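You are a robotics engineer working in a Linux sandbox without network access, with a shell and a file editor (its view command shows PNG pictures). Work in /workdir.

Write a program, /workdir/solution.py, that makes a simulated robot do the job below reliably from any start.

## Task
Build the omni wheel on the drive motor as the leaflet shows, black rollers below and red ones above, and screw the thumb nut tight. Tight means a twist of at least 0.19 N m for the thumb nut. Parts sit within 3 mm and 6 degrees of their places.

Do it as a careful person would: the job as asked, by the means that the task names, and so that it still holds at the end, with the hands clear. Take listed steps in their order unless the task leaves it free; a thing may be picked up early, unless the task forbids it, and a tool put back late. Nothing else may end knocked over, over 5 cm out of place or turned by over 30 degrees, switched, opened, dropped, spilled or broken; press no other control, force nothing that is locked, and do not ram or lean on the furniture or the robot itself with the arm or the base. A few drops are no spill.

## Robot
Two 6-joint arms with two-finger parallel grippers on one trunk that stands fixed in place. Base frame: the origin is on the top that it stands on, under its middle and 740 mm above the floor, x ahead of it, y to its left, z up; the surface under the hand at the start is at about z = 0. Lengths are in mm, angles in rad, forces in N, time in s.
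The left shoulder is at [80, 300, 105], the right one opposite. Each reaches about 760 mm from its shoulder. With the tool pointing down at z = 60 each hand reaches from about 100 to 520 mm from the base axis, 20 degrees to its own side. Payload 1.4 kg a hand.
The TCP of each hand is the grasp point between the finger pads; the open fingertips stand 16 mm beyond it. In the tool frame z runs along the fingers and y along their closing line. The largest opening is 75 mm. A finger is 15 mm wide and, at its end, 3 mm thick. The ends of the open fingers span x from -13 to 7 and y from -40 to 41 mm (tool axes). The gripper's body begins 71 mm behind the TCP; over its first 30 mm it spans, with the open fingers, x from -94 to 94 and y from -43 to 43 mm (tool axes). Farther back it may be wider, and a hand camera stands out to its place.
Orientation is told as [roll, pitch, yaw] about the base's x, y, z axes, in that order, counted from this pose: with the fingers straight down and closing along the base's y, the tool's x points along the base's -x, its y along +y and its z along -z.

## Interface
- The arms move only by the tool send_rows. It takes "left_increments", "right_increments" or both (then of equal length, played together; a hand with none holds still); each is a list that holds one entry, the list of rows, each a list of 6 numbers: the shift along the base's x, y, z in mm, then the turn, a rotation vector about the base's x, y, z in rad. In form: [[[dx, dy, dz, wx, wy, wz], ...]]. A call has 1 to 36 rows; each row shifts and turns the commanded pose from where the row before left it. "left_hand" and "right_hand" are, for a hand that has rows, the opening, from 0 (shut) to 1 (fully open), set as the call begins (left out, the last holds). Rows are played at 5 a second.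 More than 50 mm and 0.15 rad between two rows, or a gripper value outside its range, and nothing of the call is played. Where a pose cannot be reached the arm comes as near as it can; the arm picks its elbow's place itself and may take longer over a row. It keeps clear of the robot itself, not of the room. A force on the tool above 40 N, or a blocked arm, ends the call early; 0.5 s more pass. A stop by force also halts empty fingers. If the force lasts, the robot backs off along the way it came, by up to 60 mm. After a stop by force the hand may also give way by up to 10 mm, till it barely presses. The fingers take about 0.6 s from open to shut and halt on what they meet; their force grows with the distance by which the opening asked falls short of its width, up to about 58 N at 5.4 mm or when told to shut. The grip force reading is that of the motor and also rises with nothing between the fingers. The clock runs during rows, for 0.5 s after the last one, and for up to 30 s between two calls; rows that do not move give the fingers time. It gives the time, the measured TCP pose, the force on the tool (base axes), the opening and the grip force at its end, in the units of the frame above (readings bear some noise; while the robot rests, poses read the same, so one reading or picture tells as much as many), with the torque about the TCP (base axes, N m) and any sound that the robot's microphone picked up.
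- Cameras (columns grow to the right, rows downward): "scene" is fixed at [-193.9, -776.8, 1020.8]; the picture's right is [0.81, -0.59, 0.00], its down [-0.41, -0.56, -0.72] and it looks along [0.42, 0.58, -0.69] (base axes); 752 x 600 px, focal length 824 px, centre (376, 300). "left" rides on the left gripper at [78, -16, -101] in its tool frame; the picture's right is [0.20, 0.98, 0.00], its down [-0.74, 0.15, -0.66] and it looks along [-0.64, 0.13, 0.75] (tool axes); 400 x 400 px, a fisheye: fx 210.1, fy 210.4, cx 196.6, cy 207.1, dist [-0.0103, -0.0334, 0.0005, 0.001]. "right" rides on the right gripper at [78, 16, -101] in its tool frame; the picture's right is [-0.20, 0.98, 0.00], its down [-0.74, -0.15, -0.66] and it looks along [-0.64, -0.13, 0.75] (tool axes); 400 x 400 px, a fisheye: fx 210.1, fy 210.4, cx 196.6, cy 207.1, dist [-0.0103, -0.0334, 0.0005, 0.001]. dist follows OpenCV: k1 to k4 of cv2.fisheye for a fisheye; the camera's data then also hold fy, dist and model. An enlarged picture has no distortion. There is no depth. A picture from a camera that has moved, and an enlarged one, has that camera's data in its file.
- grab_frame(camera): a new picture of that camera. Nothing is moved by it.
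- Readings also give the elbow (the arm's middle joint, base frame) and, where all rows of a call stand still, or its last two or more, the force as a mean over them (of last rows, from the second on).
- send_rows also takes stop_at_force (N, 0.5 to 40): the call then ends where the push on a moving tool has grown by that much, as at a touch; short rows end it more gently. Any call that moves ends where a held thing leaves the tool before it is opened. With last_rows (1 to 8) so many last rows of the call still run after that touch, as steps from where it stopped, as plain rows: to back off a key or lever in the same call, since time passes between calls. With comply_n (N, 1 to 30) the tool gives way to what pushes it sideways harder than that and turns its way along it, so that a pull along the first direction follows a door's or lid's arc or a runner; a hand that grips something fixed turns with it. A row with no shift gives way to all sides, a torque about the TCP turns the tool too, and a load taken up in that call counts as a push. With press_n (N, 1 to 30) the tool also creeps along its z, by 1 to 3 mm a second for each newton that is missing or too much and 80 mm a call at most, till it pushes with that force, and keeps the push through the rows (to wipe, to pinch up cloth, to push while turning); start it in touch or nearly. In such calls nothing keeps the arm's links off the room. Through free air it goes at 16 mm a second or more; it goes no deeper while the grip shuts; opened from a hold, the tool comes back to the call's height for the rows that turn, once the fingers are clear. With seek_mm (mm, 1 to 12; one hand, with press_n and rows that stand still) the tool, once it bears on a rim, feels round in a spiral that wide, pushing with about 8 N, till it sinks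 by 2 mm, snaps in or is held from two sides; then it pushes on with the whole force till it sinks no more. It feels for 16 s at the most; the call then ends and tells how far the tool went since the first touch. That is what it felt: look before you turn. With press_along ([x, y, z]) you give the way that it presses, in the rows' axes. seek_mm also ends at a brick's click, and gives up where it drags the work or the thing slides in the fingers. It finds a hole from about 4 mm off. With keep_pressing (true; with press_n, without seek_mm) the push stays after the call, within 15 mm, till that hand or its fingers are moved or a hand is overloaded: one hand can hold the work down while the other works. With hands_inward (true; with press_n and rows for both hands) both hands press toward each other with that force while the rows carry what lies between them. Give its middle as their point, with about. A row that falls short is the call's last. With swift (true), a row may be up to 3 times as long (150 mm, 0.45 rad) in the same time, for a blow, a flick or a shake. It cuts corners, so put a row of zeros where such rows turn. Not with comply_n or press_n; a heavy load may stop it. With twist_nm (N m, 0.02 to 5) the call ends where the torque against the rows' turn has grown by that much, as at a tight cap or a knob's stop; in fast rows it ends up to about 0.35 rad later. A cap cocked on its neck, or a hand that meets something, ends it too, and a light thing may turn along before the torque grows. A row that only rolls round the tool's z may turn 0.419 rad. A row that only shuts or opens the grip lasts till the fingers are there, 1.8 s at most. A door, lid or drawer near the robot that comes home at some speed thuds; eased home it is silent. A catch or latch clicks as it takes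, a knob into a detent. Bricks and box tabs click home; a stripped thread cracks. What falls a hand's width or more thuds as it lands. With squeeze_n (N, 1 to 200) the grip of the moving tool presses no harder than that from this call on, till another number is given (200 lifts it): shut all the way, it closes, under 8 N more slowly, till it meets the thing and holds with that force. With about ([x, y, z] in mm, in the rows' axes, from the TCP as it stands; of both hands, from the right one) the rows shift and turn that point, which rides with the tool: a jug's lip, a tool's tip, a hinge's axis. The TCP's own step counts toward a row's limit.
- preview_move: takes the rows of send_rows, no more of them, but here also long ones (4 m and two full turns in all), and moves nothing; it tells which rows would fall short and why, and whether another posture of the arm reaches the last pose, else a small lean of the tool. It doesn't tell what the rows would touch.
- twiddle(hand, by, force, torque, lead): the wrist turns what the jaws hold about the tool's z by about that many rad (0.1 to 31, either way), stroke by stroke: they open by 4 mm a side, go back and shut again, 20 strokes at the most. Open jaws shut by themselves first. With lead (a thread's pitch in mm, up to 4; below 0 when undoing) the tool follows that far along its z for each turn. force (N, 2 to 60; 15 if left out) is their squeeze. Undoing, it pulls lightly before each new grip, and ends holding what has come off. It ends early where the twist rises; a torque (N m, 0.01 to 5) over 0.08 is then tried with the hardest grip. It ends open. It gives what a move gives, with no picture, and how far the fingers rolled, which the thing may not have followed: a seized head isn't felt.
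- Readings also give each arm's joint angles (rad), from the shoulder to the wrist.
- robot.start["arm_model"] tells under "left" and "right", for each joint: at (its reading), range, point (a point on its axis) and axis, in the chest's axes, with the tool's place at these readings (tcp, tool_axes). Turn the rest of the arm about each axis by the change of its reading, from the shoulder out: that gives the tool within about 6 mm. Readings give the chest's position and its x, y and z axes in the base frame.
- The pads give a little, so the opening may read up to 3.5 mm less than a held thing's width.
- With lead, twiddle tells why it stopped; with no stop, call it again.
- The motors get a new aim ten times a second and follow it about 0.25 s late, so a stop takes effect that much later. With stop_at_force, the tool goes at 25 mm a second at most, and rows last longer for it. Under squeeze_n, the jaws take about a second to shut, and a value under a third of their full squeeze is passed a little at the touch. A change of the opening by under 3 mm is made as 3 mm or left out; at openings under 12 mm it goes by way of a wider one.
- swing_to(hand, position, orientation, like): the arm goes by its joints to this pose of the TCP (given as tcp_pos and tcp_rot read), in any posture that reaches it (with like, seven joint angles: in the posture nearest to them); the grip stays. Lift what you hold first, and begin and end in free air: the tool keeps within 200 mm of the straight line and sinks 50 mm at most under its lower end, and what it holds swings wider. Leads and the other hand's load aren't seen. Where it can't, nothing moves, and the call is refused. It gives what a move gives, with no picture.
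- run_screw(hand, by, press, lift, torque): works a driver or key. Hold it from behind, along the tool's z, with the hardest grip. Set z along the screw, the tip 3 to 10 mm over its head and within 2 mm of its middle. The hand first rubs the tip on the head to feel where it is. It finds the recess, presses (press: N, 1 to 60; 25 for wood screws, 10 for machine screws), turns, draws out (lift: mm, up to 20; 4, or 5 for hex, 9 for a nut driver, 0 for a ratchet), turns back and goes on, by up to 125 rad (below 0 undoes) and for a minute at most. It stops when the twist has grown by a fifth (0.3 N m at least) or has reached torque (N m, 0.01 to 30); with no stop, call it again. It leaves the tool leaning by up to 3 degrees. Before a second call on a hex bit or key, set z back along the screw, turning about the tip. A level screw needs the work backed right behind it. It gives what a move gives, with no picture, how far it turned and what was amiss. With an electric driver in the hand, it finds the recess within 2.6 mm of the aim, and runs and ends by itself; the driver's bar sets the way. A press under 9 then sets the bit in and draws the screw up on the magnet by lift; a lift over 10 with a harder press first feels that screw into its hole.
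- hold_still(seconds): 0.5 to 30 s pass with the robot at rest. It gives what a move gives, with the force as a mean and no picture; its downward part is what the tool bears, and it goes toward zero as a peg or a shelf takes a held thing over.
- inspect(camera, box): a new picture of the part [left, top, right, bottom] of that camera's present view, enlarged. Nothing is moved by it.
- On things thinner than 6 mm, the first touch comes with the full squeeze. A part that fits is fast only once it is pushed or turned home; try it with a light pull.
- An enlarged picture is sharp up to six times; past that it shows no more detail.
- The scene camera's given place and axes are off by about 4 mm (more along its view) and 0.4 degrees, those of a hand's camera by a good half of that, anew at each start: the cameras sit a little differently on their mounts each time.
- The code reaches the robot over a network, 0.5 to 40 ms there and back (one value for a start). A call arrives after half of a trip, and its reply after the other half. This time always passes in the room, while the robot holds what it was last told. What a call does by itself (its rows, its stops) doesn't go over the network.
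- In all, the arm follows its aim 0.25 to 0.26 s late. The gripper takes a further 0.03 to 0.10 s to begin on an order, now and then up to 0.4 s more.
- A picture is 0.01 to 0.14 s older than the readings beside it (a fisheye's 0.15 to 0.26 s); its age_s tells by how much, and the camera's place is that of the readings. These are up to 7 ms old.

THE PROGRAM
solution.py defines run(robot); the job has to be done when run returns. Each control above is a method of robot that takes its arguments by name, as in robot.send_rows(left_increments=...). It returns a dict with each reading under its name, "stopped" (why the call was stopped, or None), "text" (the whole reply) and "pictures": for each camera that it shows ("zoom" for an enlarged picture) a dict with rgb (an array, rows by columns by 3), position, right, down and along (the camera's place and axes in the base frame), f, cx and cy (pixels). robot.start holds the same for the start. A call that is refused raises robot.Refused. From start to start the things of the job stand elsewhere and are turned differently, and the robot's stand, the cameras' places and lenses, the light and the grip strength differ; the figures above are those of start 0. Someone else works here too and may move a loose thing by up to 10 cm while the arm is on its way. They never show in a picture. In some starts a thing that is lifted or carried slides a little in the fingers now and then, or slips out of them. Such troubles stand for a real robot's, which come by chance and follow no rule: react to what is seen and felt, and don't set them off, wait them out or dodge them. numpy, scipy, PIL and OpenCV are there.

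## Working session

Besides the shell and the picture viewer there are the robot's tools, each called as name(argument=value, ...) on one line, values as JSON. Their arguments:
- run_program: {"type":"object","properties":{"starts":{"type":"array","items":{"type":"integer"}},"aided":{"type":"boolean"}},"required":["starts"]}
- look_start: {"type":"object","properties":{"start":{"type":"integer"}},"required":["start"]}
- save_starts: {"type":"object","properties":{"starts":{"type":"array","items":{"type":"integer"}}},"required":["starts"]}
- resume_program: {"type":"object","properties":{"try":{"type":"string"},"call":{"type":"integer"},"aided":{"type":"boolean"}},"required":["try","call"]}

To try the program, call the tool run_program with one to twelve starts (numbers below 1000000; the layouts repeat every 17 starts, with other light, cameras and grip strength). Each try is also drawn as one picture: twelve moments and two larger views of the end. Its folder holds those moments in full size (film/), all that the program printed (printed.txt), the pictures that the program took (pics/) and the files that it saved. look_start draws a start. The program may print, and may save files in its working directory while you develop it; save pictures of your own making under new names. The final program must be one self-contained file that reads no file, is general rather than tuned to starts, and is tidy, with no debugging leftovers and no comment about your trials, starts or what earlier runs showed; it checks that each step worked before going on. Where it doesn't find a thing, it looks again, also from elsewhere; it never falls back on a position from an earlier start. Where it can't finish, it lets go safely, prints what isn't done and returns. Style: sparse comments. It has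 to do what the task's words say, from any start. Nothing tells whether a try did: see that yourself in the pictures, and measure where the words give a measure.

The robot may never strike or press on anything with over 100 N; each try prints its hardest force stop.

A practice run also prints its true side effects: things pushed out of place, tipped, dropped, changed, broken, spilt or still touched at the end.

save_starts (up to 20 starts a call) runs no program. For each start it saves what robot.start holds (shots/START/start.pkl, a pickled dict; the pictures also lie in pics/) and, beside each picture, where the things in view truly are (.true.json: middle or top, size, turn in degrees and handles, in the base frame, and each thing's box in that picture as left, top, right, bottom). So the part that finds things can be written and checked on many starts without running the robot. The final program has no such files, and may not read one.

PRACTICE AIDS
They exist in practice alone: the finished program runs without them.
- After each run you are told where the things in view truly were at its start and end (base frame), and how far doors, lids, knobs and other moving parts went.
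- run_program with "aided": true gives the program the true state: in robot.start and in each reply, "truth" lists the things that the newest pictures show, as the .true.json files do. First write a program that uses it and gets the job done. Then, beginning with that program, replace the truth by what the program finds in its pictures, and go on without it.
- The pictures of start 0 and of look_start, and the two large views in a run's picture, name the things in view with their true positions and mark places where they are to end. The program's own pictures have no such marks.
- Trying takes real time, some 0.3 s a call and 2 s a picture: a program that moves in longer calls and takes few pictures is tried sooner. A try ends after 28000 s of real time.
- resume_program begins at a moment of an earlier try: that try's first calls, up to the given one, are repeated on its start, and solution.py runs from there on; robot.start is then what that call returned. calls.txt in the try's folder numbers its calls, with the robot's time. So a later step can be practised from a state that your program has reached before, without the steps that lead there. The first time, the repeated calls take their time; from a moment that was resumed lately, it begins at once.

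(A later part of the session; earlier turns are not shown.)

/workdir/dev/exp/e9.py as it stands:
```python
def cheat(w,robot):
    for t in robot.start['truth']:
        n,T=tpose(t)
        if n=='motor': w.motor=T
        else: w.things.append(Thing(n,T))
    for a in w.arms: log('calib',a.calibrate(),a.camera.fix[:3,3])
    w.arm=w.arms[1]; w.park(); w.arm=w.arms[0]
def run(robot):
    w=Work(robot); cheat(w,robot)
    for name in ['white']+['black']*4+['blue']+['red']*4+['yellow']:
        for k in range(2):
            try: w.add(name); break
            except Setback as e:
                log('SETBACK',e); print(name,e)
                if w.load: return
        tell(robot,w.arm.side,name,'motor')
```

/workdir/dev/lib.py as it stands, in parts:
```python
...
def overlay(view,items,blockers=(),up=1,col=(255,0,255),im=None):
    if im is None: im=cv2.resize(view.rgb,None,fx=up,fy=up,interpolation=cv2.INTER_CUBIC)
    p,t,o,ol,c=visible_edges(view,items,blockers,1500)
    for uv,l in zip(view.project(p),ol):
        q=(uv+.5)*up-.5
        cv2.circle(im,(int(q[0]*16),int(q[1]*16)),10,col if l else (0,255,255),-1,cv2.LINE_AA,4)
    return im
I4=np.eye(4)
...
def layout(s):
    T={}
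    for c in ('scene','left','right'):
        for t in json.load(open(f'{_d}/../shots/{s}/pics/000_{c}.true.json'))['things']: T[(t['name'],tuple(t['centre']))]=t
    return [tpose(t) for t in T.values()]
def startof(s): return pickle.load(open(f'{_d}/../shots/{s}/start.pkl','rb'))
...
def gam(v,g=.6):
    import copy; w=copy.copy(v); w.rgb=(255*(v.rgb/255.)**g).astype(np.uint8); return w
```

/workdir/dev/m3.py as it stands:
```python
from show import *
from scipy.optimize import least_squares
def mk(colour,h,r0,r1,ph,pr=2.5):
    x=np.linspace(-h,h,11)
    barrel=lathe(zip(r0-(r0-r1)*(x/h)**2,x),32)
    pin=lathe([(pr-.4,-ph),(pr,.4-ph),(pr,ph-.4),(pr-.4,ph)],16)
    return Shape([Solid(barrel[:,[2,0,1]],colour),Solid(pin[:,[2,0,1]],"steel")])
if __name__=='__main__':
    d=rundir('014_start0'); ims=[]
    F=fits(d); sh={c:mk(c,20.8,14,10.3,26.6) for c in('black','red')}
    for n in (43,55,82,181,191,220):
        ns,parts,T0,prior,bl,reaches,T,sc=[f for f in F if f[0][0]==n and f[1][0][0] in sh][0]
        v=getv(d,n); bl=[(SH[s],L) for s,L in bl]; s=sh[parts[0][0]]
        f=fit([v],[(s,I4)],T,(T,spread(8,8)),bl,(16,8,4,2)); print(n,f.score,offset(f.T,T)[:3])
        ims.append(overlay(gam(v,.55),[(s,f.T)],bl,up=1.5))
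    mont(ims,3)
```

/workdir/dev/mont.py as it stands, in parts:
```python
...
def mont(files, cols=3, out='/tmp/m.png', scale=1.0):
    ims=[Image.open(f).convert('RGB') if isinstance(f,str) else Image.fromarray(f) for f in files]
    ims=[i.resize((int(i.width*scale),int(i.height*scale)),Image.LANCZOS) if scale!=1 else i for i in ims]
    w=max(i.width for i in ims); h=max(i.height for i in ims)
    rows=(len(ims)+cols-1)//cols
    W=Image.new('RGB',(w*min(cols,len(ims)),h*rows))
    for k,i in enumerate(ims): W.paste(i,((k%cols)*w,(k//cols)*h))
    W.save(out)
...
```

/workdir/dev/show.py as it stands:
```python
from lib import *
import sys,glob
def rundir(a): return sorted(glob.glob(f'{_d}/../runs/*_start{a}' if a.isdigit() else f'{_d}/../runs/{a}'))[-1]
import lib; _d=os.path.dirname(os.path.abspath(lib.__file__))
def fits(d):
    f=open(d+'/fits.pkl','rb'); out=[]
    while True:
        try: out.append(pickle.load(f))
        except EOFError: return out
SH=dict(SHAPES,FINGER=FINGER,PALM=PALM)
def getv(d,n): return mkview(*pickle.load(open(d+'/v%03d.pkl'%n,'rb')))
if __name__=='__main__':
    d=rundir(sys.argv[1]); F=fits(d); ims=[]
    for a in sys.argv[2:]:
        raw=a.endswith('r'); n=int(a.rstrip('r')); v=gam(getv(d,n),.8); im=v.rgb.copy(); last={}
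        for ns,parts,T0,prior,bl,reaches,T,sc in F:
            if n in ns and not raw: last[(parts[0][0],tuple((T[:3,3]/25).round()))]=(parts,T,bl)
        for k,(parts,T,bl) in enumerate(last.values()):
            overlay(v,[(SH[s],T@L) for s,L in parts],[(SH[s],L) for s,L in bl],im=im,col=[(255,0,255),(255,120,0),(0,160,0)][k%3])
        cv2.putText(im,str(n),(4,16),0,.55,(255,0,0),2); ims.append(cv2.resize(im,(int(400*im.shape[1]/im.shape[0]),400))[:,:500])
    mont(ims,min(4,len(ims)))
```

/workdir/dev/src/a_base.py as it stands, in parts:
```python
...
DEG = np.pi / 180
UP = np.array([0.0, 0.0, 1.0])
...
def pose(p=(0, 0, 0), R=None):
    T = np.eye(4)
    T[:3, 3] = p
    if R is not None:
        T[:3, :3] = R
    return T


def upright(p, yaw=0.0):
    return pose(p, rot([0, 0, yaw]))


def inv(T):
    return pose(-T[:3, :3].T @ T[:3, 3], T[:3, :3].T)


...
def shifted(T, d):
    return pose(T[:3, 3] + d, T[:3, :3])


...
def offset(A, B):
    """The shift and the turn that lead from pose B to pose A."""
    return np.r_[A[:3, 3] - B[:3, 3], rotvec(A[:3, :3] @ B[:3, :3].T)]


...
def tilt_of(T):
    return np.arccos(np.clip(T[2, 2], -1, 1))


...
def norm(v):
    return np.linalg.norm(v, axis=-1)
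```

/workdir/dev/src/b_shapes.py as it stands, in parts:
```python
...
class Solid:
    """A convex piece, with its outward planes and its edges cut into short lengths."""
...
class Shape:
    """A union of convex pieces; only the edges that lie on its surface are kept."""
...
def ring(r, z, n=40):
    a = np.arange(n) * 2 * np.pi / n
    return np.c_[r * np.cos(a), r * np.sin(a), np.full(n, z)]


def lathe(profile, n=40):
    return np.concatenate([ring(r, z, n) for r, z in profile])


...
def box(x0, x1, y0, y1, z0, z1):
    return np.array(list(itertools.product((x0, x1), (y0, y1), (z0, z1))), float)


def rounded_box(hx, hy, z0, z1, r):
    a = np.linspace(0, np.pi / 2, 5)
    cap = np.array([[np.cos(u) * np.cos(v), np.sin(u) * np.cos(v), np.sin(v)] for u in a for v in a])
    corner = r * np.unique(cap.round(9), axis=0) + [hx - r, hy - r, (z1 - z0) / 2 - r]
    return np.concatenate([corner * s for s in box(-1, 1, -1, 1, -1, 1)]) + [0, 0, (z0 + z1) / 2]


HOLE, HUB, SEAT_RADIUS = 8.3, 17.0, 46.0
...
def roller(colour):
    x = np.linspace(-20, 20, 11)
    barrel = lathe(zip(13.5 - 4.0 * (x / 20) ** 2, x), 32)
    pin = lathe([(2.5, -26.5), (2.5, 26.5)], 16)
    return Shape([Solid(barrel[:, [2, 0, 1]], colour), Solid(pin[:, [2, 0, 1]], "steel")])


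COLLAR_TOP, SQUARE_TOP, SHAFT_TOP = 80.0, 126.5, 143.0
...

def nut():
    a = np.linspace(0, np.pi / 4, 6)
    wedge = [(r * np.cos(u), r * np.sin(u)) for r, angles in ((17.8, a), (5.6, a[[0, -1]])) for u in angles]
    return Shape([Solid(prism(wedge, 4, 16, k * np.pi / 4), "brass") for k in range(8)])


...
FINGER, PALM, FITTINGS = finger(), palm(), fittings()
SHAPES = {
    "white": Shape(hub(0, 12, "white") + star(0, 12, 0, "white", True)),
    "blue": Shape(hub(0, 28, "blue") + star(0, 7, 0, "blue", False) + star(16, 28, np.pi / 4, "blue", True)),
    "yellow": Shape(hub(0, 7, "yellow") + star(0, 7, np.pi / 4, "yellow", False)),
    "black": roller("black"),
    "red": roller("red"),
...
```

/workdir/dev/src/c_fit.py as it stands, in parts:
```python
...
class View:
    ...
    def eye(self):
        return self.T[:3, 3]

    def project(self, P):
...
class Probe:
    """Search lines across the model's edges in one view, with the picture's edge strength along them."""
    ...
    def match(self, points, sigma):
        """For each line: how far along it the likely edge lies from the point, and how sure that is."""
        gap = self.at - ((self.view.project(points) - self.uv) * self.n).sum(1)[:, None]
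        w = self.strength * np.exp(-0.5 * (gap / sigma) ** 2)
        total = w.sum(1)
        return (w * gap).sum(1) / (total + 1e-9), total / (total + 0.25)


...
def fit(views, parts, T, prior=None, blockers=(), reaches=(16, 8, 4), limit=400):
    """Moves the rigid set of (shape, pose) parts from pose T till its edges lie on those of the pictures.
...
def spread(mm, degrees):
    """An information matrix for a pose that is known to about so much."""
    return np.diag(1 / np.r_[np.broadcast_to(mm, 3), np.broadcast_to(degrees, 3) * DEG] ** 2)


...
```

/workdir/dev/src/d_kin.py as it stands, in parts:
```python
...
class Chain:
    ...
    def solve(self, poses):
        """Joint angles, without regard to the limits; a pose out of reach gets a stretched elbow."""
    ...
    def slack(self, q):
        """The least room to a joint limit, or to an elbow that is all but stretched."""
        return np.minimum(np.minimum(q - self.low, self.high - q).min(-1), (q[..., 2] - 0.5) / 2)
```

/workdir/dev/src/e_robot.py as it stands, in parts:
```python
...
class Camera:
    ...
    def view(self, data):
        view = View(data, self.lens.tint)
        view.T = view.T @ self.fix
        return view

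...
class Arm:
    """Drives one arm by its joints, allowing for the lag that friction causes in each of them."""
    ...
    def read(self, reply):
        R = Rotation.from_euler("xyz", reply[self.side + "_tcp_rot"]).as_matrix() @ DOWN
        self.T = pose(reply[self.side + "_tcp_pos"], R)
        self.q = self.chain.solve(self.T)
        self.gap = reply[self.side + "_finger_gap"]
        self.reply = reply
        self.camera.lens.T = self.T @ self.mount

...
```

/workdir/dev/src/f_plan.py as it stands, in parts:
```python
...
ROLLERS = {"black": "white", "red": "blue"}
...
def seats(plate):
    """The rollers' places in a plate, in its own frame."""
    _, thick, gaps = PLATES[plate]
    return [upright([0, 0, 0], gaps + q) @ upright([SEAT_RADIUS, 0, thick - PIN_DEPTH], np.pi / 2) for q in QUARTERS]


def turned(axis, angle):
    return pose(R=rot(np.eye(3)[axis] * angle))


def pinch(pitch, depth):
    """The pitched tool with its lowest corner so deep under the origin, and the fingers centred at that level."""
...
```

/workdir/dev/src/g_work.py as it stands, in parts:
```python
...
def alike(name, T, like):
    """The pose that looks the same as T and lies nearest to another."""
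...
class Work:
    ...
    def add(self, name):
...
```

View /tmp/m.png

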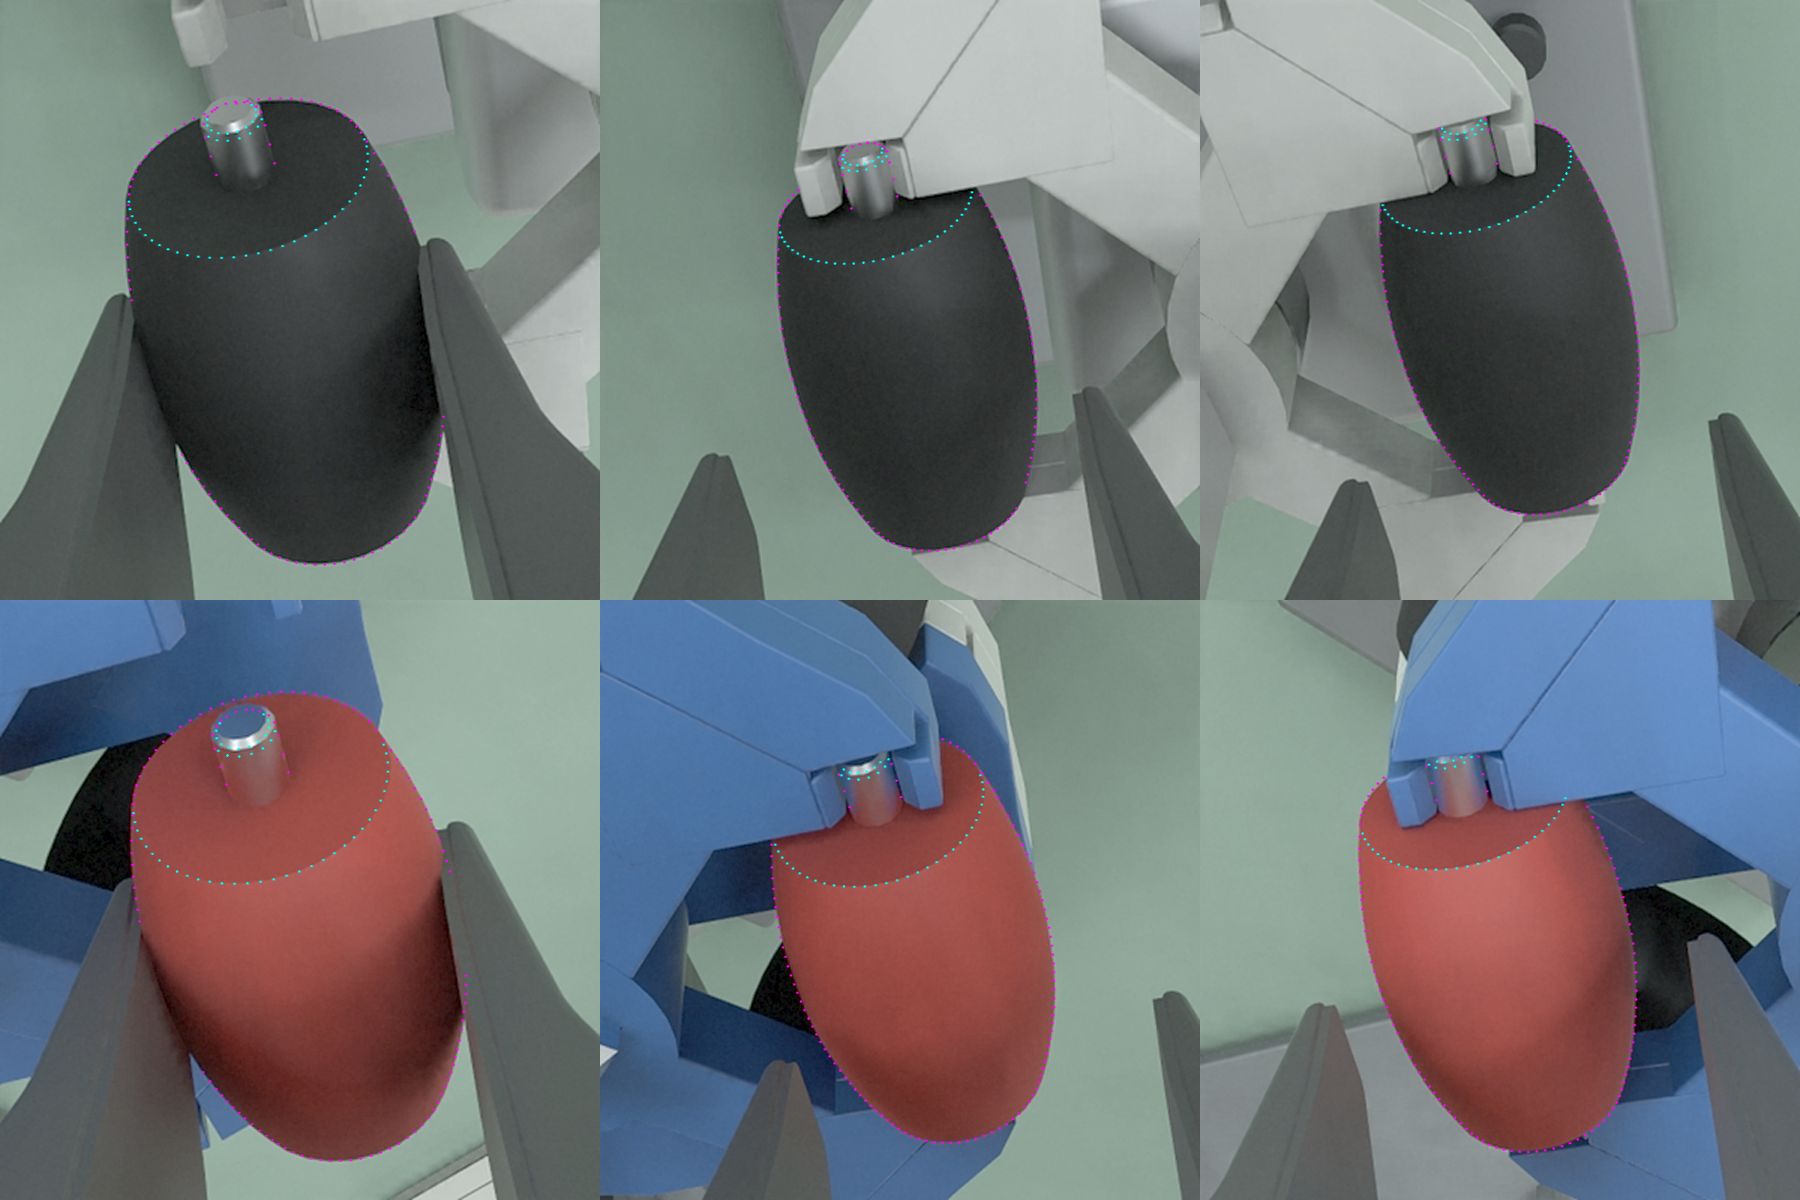

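```bash
cd /workdir/dev; cat > m4.py <<'E'
from m3 import *
cases=[]
sh0={c:mk(c,20.3,13.7,10.1,26.5) for c in('black','red')}
for run in('014_start0','014_start12'):
    d=rundir(run); F=fits(d); k=0
    for ns,parts,T0,prior,bl,reaches,T,sc in F:
        name=parts[0][0]
        if name in sh0 and len(ns)==2:
            after=reaches==(16,8,4); k+=1
            if (after and run[-2:]=='t0') or k%12==1:
                v=getv(d,ns[0]); bl=[(SH[s],L) for s,L in bl]
                f=fit([v],[(sh0[name],I4)],T,(T,spread(8,8)),bl,(16,8,4,2))
                S=None
                if after and run[-2:]=='t0':
                    pl=ROLLERS[name]; P=[L for s,L in bl if s is SHAPES[pl]][0]
                    S=min((P@L for L in seats(pl)),key=lambda S:norm(S[:3,3]-T[:3,3]))
                cases.append((name,v,[b for b in bl if b[0] in(FINGER,SHAPES['white'],SHAPES['blue'])],f.T,S))
print(len(cases))
def total(p,show=False):
    sh={c:mk(c,*p) for c in('black','red')}; out=[]
    for name,v,bl,T,S in cases:
        f=fit([v],[(sh[name],I4)],T,(T,spread(20,20)),bl,(6,3,2)); out.append(f.score)
        if show and S is not None: print(name,round(f.score,2),(inv(S)@f.T)[:3,3],offset(inv(S)@alike(name,f.T,S),I4)[3:]/DEG)
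    return np.mean(out)
p=np.array([20.3,13.7,10.1,26.5,2.5]); best=total(p); print(best)
for st in(.2,.1):
    for rep in range(2):
        for dirn in [*np.eye(5)[[0,2,3,4]],np.array([1,0,0,1,0]),np.array([1,0,-.5,1,0])]:
            for sg in(1,-1):
                while True:
                    q=p+sg*st*dirn; t=total(q)
                    if t>best: best,p=t,q
                    else: break
    print(st,p,best)
total(p,True)
E
time python3 m4.py
```

```text
20
0.7310191836214776
0.2 [19.5 13.7 10.5 25.9  2.5] 0.7986654102808413
0.1 [19.5 13.7 10.4 25.9  2.5] 0.8012237579388348
black 0.87 [-0.59  0.52  2.59] [-0.   -0.24  0.29]
black 0.85 [ 2.08 -0.44  3.01] [ 0.   -0.02  0.55]
black 0.87 [-1.05 -0.27  2.48] [ 0.   -0.57  0.19]
black 0.83 [1.76 0.09 2.86] [0.   0.38 0.24]
red 0.81 [ 2.41 -0.22  3.09] [-0.    0.01 -0.14]
red 0.8 [-2.74  0.26  2.87] [ 0.   -0.32  0.49]
red 0.8 [-1.82  0.67  3.34] [-0.   -0.48  0.28]
red 0.81 [1.64 0.11 3.05] [-0.    0.18 -0.09]
real	0m23.234s
user	0m31.314s
sys	0m0.127s
```

```bash
cd /workdir/dev; python3 - <<'E'
p='src/b_shapes.py'; s=open(p).read()
s=s.replace('''    barrel = lathe(zip(13.5 - 4.0 * (x / 20) ** 2, x), 32)
    pin = lathe([(2.5, -26.5), (2.5, 26.5)], 16)
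''','''    barrel = lathe(zip(np.sqrt(60 ** 2 - x ** 2) - SEAT_RADIUS, x), 32)
    pin = lathe([(2.1, -26.5), (2.5, -26.1), (2.5, 26.1), (2.1, 26.5)], 16)
''')
open(p,'w').write(s)
E
grep -B4 'LIES white' ../runs/014_start12/log.txt ../runs/014_start3/log.txt | cut -c1-150;  grep -B12 -m1 'plate left' ../runs/014_start0/log.txt | cut -c1-150
```

```text
../runs/014_start12/log.txt-  fit [19, 20] motor s 0.68 n 293 d [-0.1  0.6  2.5  0.  -0.   0.4]
../runs/014_start12/log.txt-plate left -3.09 [-0.1  0.7 -3.1  1.5 -0.  -0.3] read 100.80 [-0.9, 1.4, -1.0]
../runs/014_start12/log.txt-  fit [21, 22] motor s 0.67 n 544 d [-1.5  0.7 -1.1 -0.7 -1.6 -0. ]
../runs/014_start12/log.txt-  fit [21, 22] white s 0.65 n 1102 d [ 0.8 -0.3 -1.9  1.3  3.2 -0.2]
../runs/014_start12/log.txt:LIES white [ 0.1 -0.7 -2.   3.4  0.5 -0.2] 0.65
--
../runs/014_start3/log.txt-  fit [20, 21] motor s 0.62 n 319 d [ 1.5 -0.4  1.  -0.7 -0.  -0.6]
../runs/014_start3/log.txt-plate left -1.46 [-0.1 -0.5 -1.5  1.3  0.2  0.9] read 94.10 [0.4, -0.5, -0.1]
../runs/014_start3/log.txt-  fit [22, 23] motor s 0.68 n 540 d [-1.8  1.8  0.2 -1.  -0.7  0.6]
../runs/014_start3/log.txt-  fit [22, 23] white s 0.73 n 1138 d [ 0.1 -1.  -2.1  3.2  1.5  0.2]
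../runs/014_start3/log.txt:LIES white [-0.2 -1.  -2.1  3.5  0.3  0.3] 0.73
line 10 above 18.53 miss [ 1.8 -1.6] turn [-0.6 -0.3  0. ]
  fit [17, 18] white s 0.60 n 778 d [-0.2  0.1  0.1  0.  -0.  -0. ]
  fit [17, 18] motor s 0.63 n 701 d [-1.  -0.4 -0.1  0.  -0.  -0.1]
line 10 above 18.50 miss [ 1.5 -1.2] turn [-0.3 -0.5  0. ]
  fit [19, 20] white s 0.61 n 786 d [ 0.  -0.1 -0.1 -0.  -0.   0. ]
  fit [19, 20] motor s 0.62 n 701 d [-0.3 -0.2 -0.1 -0.  -0.  -0.1]
line 10 above 18.49 miss [ 1.4 -1.1] turn [-0.3 -0.5  0. ]
  fit [21, 22] white s 0.59 n 770 d [ 0. -0.  0.  0. -0.  0.]
  fit [21, 22] motor s 0.62 n 701 d [ 0.2 -0.  -0.1 -0.   0.   0. ]
line 10 above 18.58 miss [ 1.4 -0.9] turn [-0.3 -0.4  0. ]
  fit [23, 24] white s 0.60 n 778 d [-0.  -0.3  0.2 -0.   0.  -0. ]
  fit [23, 24] motor s 0.63 n 698 d [ 0.1  0.2 -0.8  0.1  0.1 -0. ]
plate left 61.53 [-2.3 -1.7 61.5  0.7 -1.7 -0.1] read 164.70 [-1.9, 3.3, 7.0]
```

```bash
cd /workdir/dev; cat > /tmp/a.py <<'E'
import sys; sys.path.insert(0,'/workdir/dev')
from show import *
ims=[]
for run,n in (('014_start12',22),('014_start3',23),('014_start0',24)):
    d=rundir(run); v=gam(getv(d,n),.7); im=cv2.resize(v.rgb,None,fx=1.6,fy=1.6,interpolation=cv2.INTER_CUBIC)
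    for k,(ns,parts,T0,prior,bl,reaches,T,sc) in enumerate([f for f in fits(d) if n in f[0]]):
        overlay(v,[(SH[s],T@L) for s,L in parts],[(SH[s],L) for s,L in bl],up=1.6,im=im,col=[(255,0,255),(255,120,0)][k%2])
    ims.append(im)
mont(ims,3)
E
python3 /tmp/a.py
```

```text
(no output)
```

View /tmp/m.png

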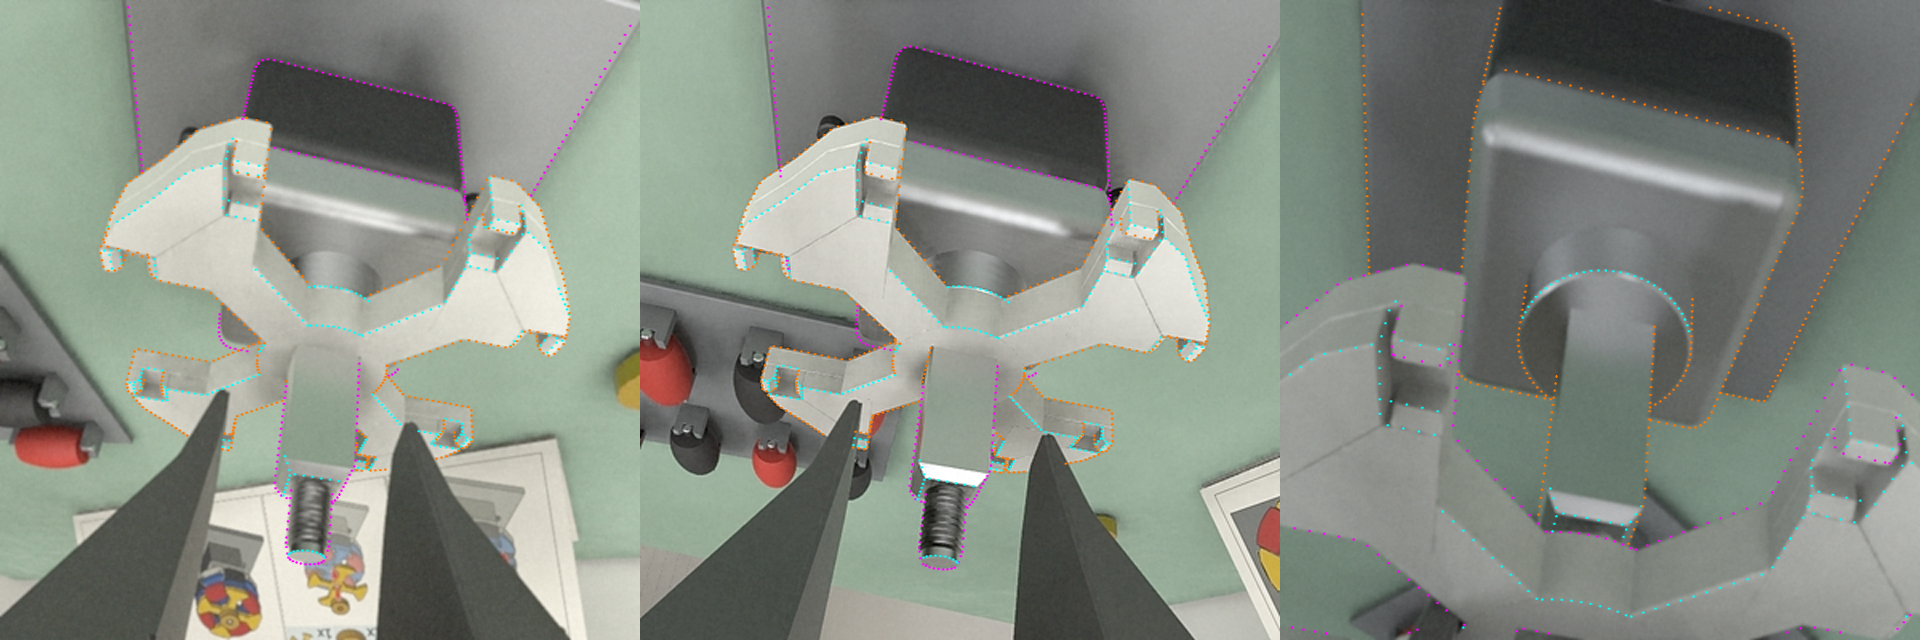

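```bash
cd /workdir/dev; cat > m5.py <<'E'
from show import *
cases=[]
for run in('014_start0','014_start12','014_start3','014_start9'):
    d=rundir(run); F=fits(d); k=0
    for i,(ns,parts,T0,prior,bl,reaches,T,sc) in enumerate(F):
        if parts[0][0]=='white' and len(ns)==2 and sc>.6 and (reaches==(6,3) or reaches==(16,8,4)):
            k+=1
            if reaches==(6,3) and k%7!=2: continue
            v=getv(d,ns[1]); bl=[(SH[s],L) for s,L in bl]; M=[L for s,L in bl if s is SHAPES['motor']][0]
            f=fit([v],[(SHAPES['white'],I4)],T,(T,spread(8,8)),bl,(8,4,3,2))
            M=alike('white',f.T,M)@pose(-80*UP)
            bl=[b for b in bl if b[0] is not SHAPES['motor']]+[(SHAPES['white'],f.T)]
            best=None
            for a in(0,1):
                A=M@turned(2,a*np.pi/2)@pose(86*UP); R=np.kron(np.eye(2),A[:3,:3]); K=R@spread([.1,.1,.03],[.05,.05,1])@R.T
                g=fit([v],[(SHAPES['motor'],pose(-86*UP))],A,(A,K),bl,(8,4,2))
                if best is None or g.score>best[0]: best=(g.score,g.T,K,a)
            if f.score>.6: cases.append((v,bl,best[1],best[2])); print(run,ns,round(f.score,2),round(best[0],2),best[3],end='; ')
P=dict(bx=65,by=60,bt=8,br=1.4,mw=30,mr=4.2,mz0=8,cw=30.2,cz0=48,cz1=65.5,cr=5,kr=16.8,kz=79.3,sz0=122.8,sz1=126.5,sh=5.9,pr=4.7,pz=143,sw=8)
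def mk(bx,by,bt,br,mw,mr,mz0,cw,cz0,cz1,cr,kr,kz,sz0,sz1,sh,pr,pz,sw):
    square = np.r_[box(-sw, sw, -sw, sw, 79, sz0), box(-sh, sh, -sh, sh, sz1, sz1)]
    return Shape([Solid(rounded_box(bx, by, 0, bt, br), "grey"),
                  Solid(rounded_box(mw, mw, mz0, 56, mr), "black"),
                  Solid(rounded_box(cw, cw, cz0, cz1, cr), "steel"),
                  Solid(lathe([(kr, 63), (kr, kz)]), "steel"),
                  Solid(square, "steel"),
                  Solid(lathe([(pr, sz1), (pr, pz-3), (pr-.7, pz)], 24), "steel")])
def total(P,show=False):
    s=mk(**P); out=[]
    for v,bl,A,K in cases:
        pb=Probe(v,[(s,A@pose(-86*UP))],bl,2,600); out.append(pb.match(pb.p,1.0)[1].mean()/.8)
        if show:
            g=fit([v],[(s,pose(-86*UP))],A,(A,spread(5,3)),bl,(8,4,2)); print(round(out[-1],2),round(g.score,2),offset(inv(A)@g.T,I4)*[1,1,1,57,57,57])
    return np.mean(out)
if __name__=='__main__':
    best=total(P); print(len(cases),best)
    for st in(1,.5,.25):
        for k in P:
            if k in('kz',): continue
            for sg in(1,-1):
                while True:
                    Q=dict(P); Q[k]=round(Q[k]+sg*st,2)
                    try: t=total(Q)
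                    except Exception: break
                    if t>best+2e-4: best,P=t,Q
                    else: break
        for i,(v,bl,A,K) in enumerate(cases): cases[i]=(v,bl,fit([v],[(mk(**P),pose(-86*UP))],A,(A,K),bl,(4,2)).T,K)
        best=total(P); print(st,best,P)
    total(P,True)
    mont([overlay(gam(v,.7),[(mk(**P),A@pose(-86*UP))],bl,up=1.5) for v,bl,A,K in cases[::max(len(cases)//6,1)][:6]],3)
E
time python3 m5.py
```

```text
014_start0 [33, 34] 0.63 0.5 0; 014_start0 [41, 42] 0.78 0.52 0; 014_start0 [91, 92] 0.67 0.61 0; 014_start0 [124, 125] 0.68 0.56 0; 014_start12 [21, 22] 0.68 0.53 0; 014_start12 [29, 30] 0.77 0.53 0; 014_start12 [77, 78] 0.73 0.37 0; 014_start12 [117, 118] 0.65 0.42 0; 014_start3 [22, 23] 0.74 0.56 0; 014_start3 [30, 31] 0.68 0.61 0; 014_start3 [63, 64] 0.68 0.6 0; 014_start3 [88, 89] 0.77 0.54 0; 014_start3 [102, 103] 0.75 0.51 1; 014_start3 [127, 128] 0.73 0.53 0; 014_start3 [150, 151] 0.78 0.52 1; 014_start9 [20, 21] 0.68 0.54 0; 014_start9 [31, 32] 0.73 0.49 1; 17 0.5275157156616034
1 0.694247039921135 {'bx': 65, 'by': 60, 'bt': 12, 'br': 2.4, 'mw': 29, 'mr': 3.2, 'mz0': 8, 'cw': 30.2, 'cz0': 49, 'cz1': 65.5, 'cr': 5, 'kr': 16.8, 'kz': 79.3, 'sz0': 123.8, 'sz1': 126.5, 'sh': 5.9, 'pr': 4.7, 'pz': 143, 'sw': 8}
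0.5 0.7074373222537355 {'bx': 65, 'by': 60, 'bt': 12.5, 'br': 2.9, 'mw': 29, 'mr': 2.7, 'mz0': 8.5, 'cw': 30.2, 'cz0': 49.5, 'cz1': 66.0, 'cr': 5, 'kr': 16.8, 'kz': 79.3, 'sz0': 123.8, 'sz1': 126.5, 'sh': 5.9, 'pr': 4.7, 'pz': 143, 'sw': 8}
0.25 0.7268293175204262 {'bx': 64.75, 'by': 59.75, 'bt': 12.75, 'br': 2.15, 'mw': 29, 'mr': 2.7, 'mz0': 8.5, 'cw': 30.2, 'cz0': 49.25, 'cz1': 66.0, 'cr': 5, 'kr': 16.8, 'kz': 79.3, 'sz0': 123.8, 'sz1': 126.5, 'sh': 5.9, 'pr': 4.7, 'pz': 143.25, 'sw': 8}
0.72 0.73 [-0.01  0.05 -0.07 -0.12 -0.04 -0.12]
0.76 0.78 [ 0.02 -0.01  0.    0.12  0.16 -0.25]
0.78 0.78 [-0.08 -0.   -0.13 -0.03 -0.1   0.03]
0.81 0.81 [-0.08  0.02 -0.19 -0.01  0.04  0.09]
0.75 0.74 [-0.01 -0.06 -0.14 -0.    0.19 -0.6 ]
0.75 0.76 [-0.12 -0.04 -0.01  0.03  0.19  0.03]
0.68 0.76 [ 0.42 -0.35 -0.25 -0.22 -0.2   0.35]
0.6 0.73 [-0.92 -0.8  -1.26 -0.06  0.28  1.23]
0.77 0.78 [ 0.06  0.39  0.26 -0.47  0.08 -0.06]
0.74 0.77 [-0.11  0.26 -0.57 -0.24  0.12  0.08]
0.77 0.79 [ 0.16  0.54 -0.92 -0.15  0.25  0.08]
0.73 0.77 [ 0.58 -0.21 -0.3  -0.25 -0.21  0.77]
0.67 0.63 [-0.15 -0.42 -0.9   1.11 -1.42 -0.64]
0.75 0.76 [ 0.01 -0.03  0.1   0.11 -0.14  0.26]
0.54 0.73 [ 0.27 -0.42  0.37 -0.35 -0.75 -2.49]
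0.81 0.81 [-0.01 -0.06 -0.05 -0.08 -0.11 -0.15]
0.74 0.75 [ 0.13 -0.03 -0.13 -0.11 -0.25  0.24]
real	0m37.317s
user	1m3.491s
sys	0m0.499s
```

View /tmp/m.png

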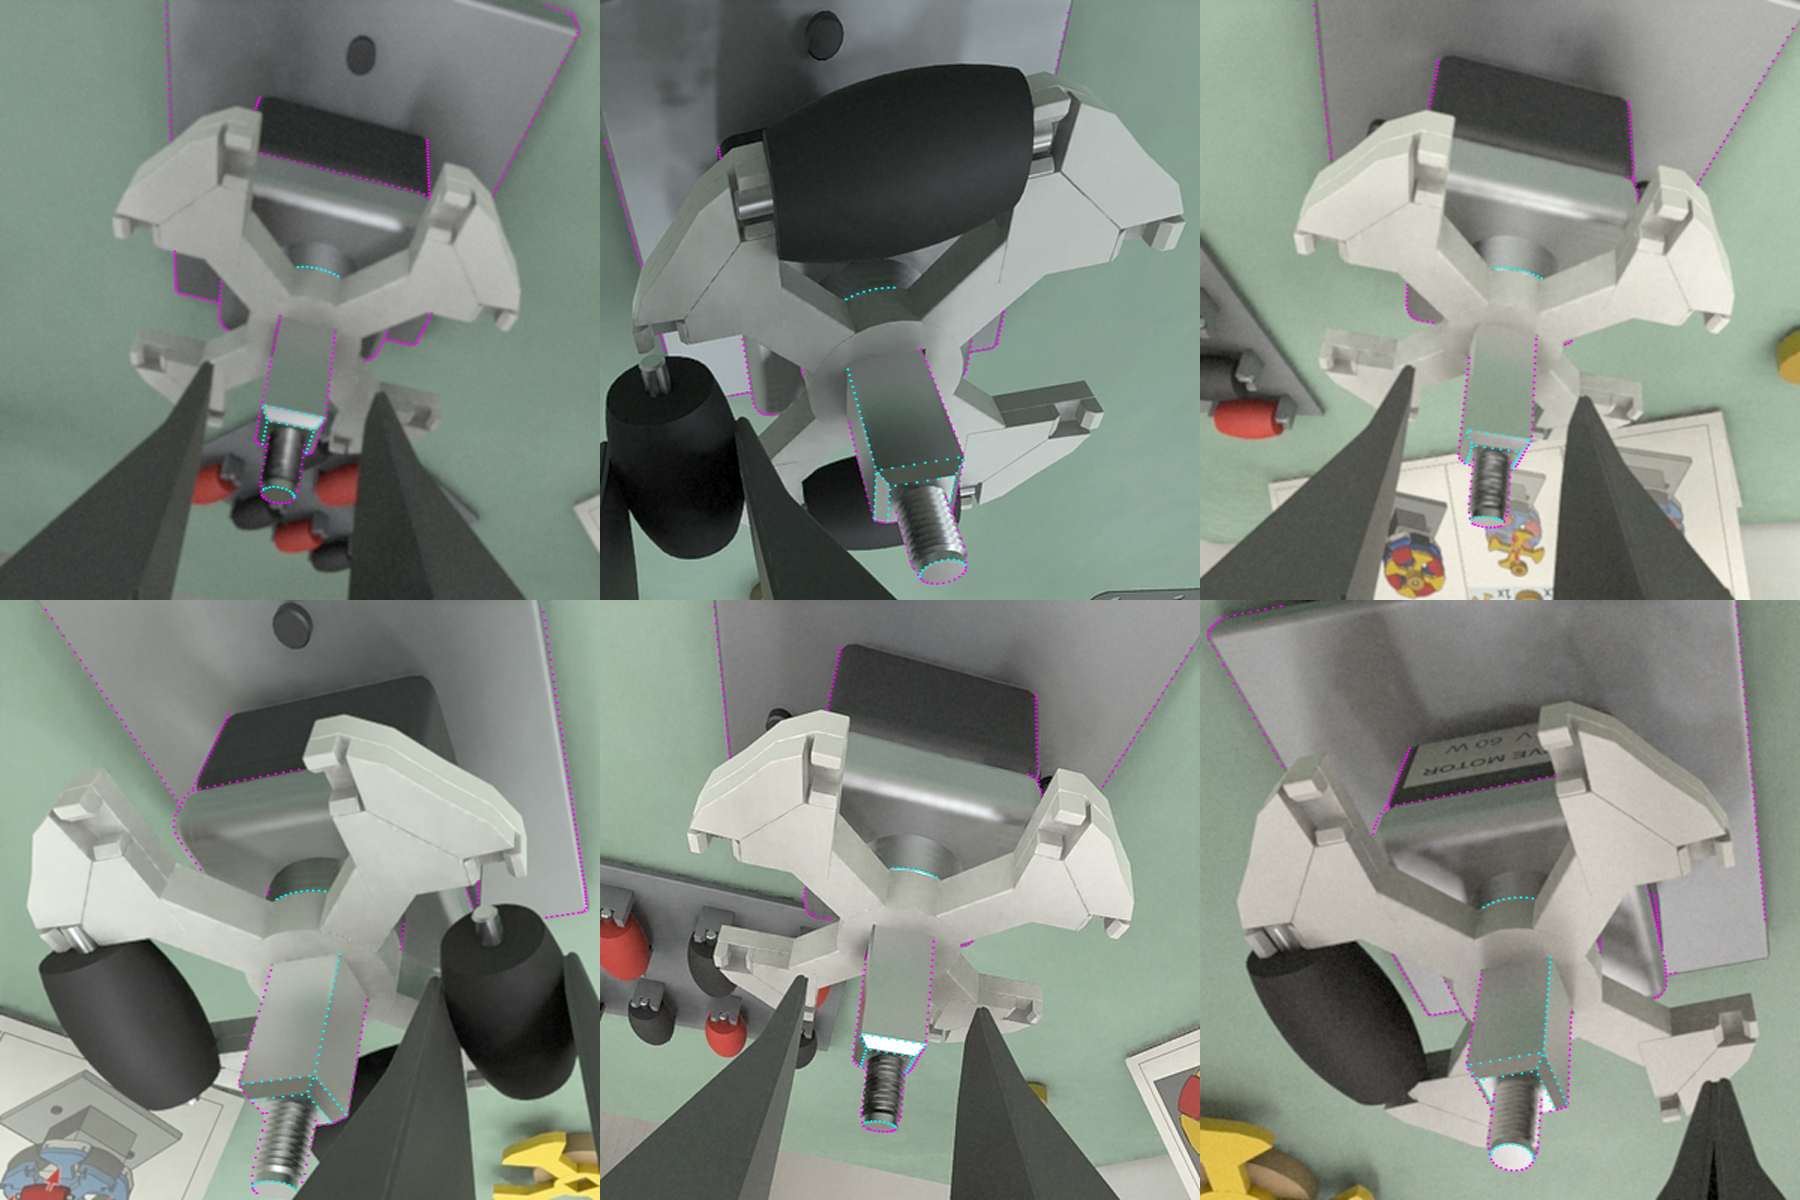

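```bash
cd /workdir/dev; python3 - <<'E'
p='src/b_shapes.py'; s=open(p).read()
a=s.index('    square = np.r_'); b=s.index('def nut()')
s=s[:a]+'''    square = np.r_[box(-8, 8, -8, 8, 79, 123.8), box(-5.9, 5.9, -5.9, 5.9, SQUARE_TOP, SQUARE_TOP)]
    return Shape([Solid(rounded_box(64.8, 59.8, 0, 12.4, 2), "grey"),
                  Solid(rounded_box(29, 29, 12.2, 56, 2.8), "black"),
                  Solid(rounded_box(30.2, 30.2, 49.3, 66, 5), "steel"),
                  Solid(lathe([(16.8, 63), (16.8, 79.3)]), "steel"),
                  Solid(square, "steel"),
                  Solid(lathe([(4.7, SQUARE_TOP), (4.7, 140), (4, SHAFT_TOP)], 24), "steel")])


'''+s[b:]
open(p,'w').write(s)
E
cat > /tmp/a.py <<'E'
import sys; sys.path.insert(0,'/workdir/dev')
from m5 import *
for mz in(8.5,11.5,12.2,13): print(mz,total(dict(P,bx=64.8,by=59.8,bt=12.4,br=2,mw=29,mr=2.8,mz0=mz,cz0=49.3,cz1=66,sz0=123.8)))
class R: start=startof(0)
arms=[Arm(R,s) for s in('left','right')]
A=np.arange(-180,181,5)*DEG
for r in (260,300,340,380,420,460,500,540):
    out=[]
    for p in range(0,56,5):
        G=pose([0,0,16])@pinch(p*DEG,11); a=arms[0]
        ok=np.min([a.chain.slack(a.chain.solve(np.array([upright([60+r,300,z],y)@G for y in A]))) for z in(127,143)],0)>.09
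        lab,n=ndimage.label(ok); out.append(max([5*((lab==i).sum()-1) for i in range(1,n+1)]+[0]))
    print(r,out)
for s in range(17):
    L=layout(s); M=[T for n,T in L if n=='motor'][0]; N=[T for n,T in L if n=='nut'][0]
    print(s,[int(norm(M[:2,3]-a.chain.foot[:2])) for a in arms],[int(norm(N[:2,3]-a.chain.foot[:2])) for a in arms],end=' | ')
E
python3 /tmp/a.py | cut -d';' -f18-
```

```text
 8.5 0.7106734362714393
11.5 0.6787857059436717
12.2 0.6885126565772338
13 0.6985476956852721
260 [0, np.int64(130), np.int64(150), np.int64(150), np.int64(150), np.int64(150), np.int64(150), np.int64(150), np.int64(140), np.int64(140), np.int64(140), np.int64(130)]
300 [0, np.int64(110), np.int64(140), np.int64(150), np.int64(150), np.int64(150), np.int64(150), np.int64(150), np.int64(150), np.int64(150), np.int64(140), np.int64(140)]
340 [0, 0, np.int64(120), np.int64(140), np.int64(140), np.int64(150), np.int64(150), np.int64(150), np.int64(150), np.int64(150), np.int64(150), np.int64(140)]
380 [0, 0, np.int64(60), np.int64(110), np.int64(130), np.int64(140), np.int64(140), np.int64(140), np.int64(140), np.int64(140), np.int64(140), np.int64(140)]
420 [0, 0, 0, np.int64(70), np.int64(110), np.int64(120), np.int64(130), np.int64(140), np.int64(140), np.int64(140), np.int64(140), np.int64(140)]
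460 [0, 0, 0, 0, np.int64(60), np.int64(100), np.int64(110), np.int64(120), np.int64(130), np.int64(130), np.int64(140), np.int64(140)]
500 [0, 0, 0, 0, 0, 0, np.int64(70), np.int64(90), np.int64(110), np.int64(120), np.int64(130), np.int64(130)]
540 [0, 0, 0, 0, 0, 0, 0, np.int64(30), np.int64(70), np.int64(90), np.int64(100), np.int64(110)]
0 [426, 351] [493, 534] | 1 [372, 407] [487, 511] | 2 [279, 417] [357, 485] | 3 [483, 304] [806, 491] | 4 [394, 396] [542, 478] | 5 [509, 366] [449, 509] | 6 [383, 450] [535, 511] | 7 [319, 491] [484, 527] | 8 [490, 339] [413, 460] | 9 [411, 442] [498, 544] | 10 [491, 545] [690, 485] | 11 [407, 402] [457, 591] | 12 [416, 412] [476, 598] | 13 [409, 328] [538, 399] | 14 [454, 308] [558, 591] | 15 [504, 488] [343, 399] | 16 [379, 454] [710, 528] | 
```

```bash
cd /workdir/dev; sed -i 's/rounded_box(29, 29, 12.2, 56, 2.8)/rounded_box(29, 29, 9, 56, 2.8)/' src/b_shapes.py; cat > /tmp/a.py <<'E'
import sys; sys.path.insert(0,'/workdir/dev')
from show import *
import re
def quick(view,parts,H,blockers):
    wide = np.clip(9 * norm(view.project(H[:3, 3] + view.T[:3, 0]) - view.project(H[:3, 3])), 4, 24)
    return fit([view],parts,H,(H,spread([15,15,12],[8,8,10])),blockers,np.geomspace(wide,3,3).round().astype(int),150)
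for s in(0,12,3,9):
    d=rundir('014_start%d'%s); F=fits(d); M=[T for n,T in layout(s) if n=='motor'][0]; done=set()
    for ns,parts,T0,prior,bl,reaches,T,sc in F:
        if parts[0][0]=='motor' and len(ns)==1 and ns[0] not in done:
            done.add(ns[0])
            if len(done)%2 and s!=9: continue
            v=getv(d,ns[0]); A=pose(90*UP); parts=[(SH[a],inv(A)@L) for a,L in parts]; bl=[(SH[a],L) for a,L in bl]; t=time.time()
            fs=[quick(v,parts,shifted(M@A,dd),bl) for dd in np.r_[[[0,0,0]],ring(12,0,6),ring(24,0,10)]]
            b=max(fs,key=lambda f:f.score)
            print(s,ns,len(parts),'best %.2f'%b.score,(b.T[:3,3]-(M@A)[:3,3]).round(),'tilt %.1f'%(tilt_of(b.T)/DEG),''.join('#' if norm(f.T[:3,3]-b.T[:3,3])<2 else '.' for f in fs),'2nd %.2f'%max([f.score for f in fs if norm(f.T[:3,3]-b.T[:3,3])>4]+[0]),'%.1fs'%(time.time()-t))
E
python3 /tmp/a.py
```

```text
0 [40] 2 best 0.77 [0. 9. 7.] tilt 3.2 ..##............. 2nd 0.41 0.5s
0 [90] 4 best 0.71 [ 1. 13.  4.] tilt 3.3 ..##............. 2nd 0.44 0.5s
0 [143] 6 best 0.63 [ -1. -13.   5.] tilt 3.2 .....##.......... 2nd 0.45 0.6s
0 [201] 8 best 0.76 [-1. 10.  9.] tilt 3.1 #.##............. 2nd 0.31 0.7s
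0 [250] 10 best 0.72 [ 2. 17.  6.] tilt 4.4 ..##.....##...... 2nd 0.31 0.7s
12 [28] 2 best 0.71 [-0. -0.  1.] tilt 2.0 #....#........... 2nd 0.44 0.5s
12 [72] 4 best 0.58 [7. 4. 0.] tilt 2.4 ###.............. 2nd 0.38 0.5s
12 [116] 6 best 0.67 [ 1. -6.  2.] tilt 1.9 #....##.......... 2nd 0.48 0.6s
12 [164] 8 best 0.72 [ 3. -0.  1.] tilt 0.6 ##...##.......... 2nd 0.30 0.7s
12 [218] 10 best 0.68 [-2.  1.  1.] tilt 1.5 #..####.......... 2nd 0.15 0.7s
3 [29] 2 best 0.72 [2. 9. 0.] tilt 3.8 #.##............. 2nd 0.40 0.5s
3 [87] 4 best 0.71 [ 1. 11.  3.] tilt 2.4 ..##............. 2nd 0.43 0.5s
3 [143] 6 best 0.60 [ 4. 14. -8.] tilt 1.3 ..##.....#....... 2nd 0.36 0.6s
3 [203] 8 best 0.66 [1. 9. 4.] tilt 2.5 #.##............. 2nd 0.39 0.7s
3 [261] 10 best 0.58 [ 2. 12.  4.] tilt 3.1 ..##............. 2nd 0.36 0.7s
9 [7] 1 best 0.78 [-1.  0. -1.] tilt 2.2 #..#............. 2nd 0.68 0.4s
9 [30] 2 best 0.71 [ 0. -3.  1.] tilt 2.7 #.##..#.......... 2nd 0.45 0.5s
9 [57] 3 best 0.71 [-5. 12.  3.] tilt 5.2 ..##............. 2nd 0.36 0.5s
```

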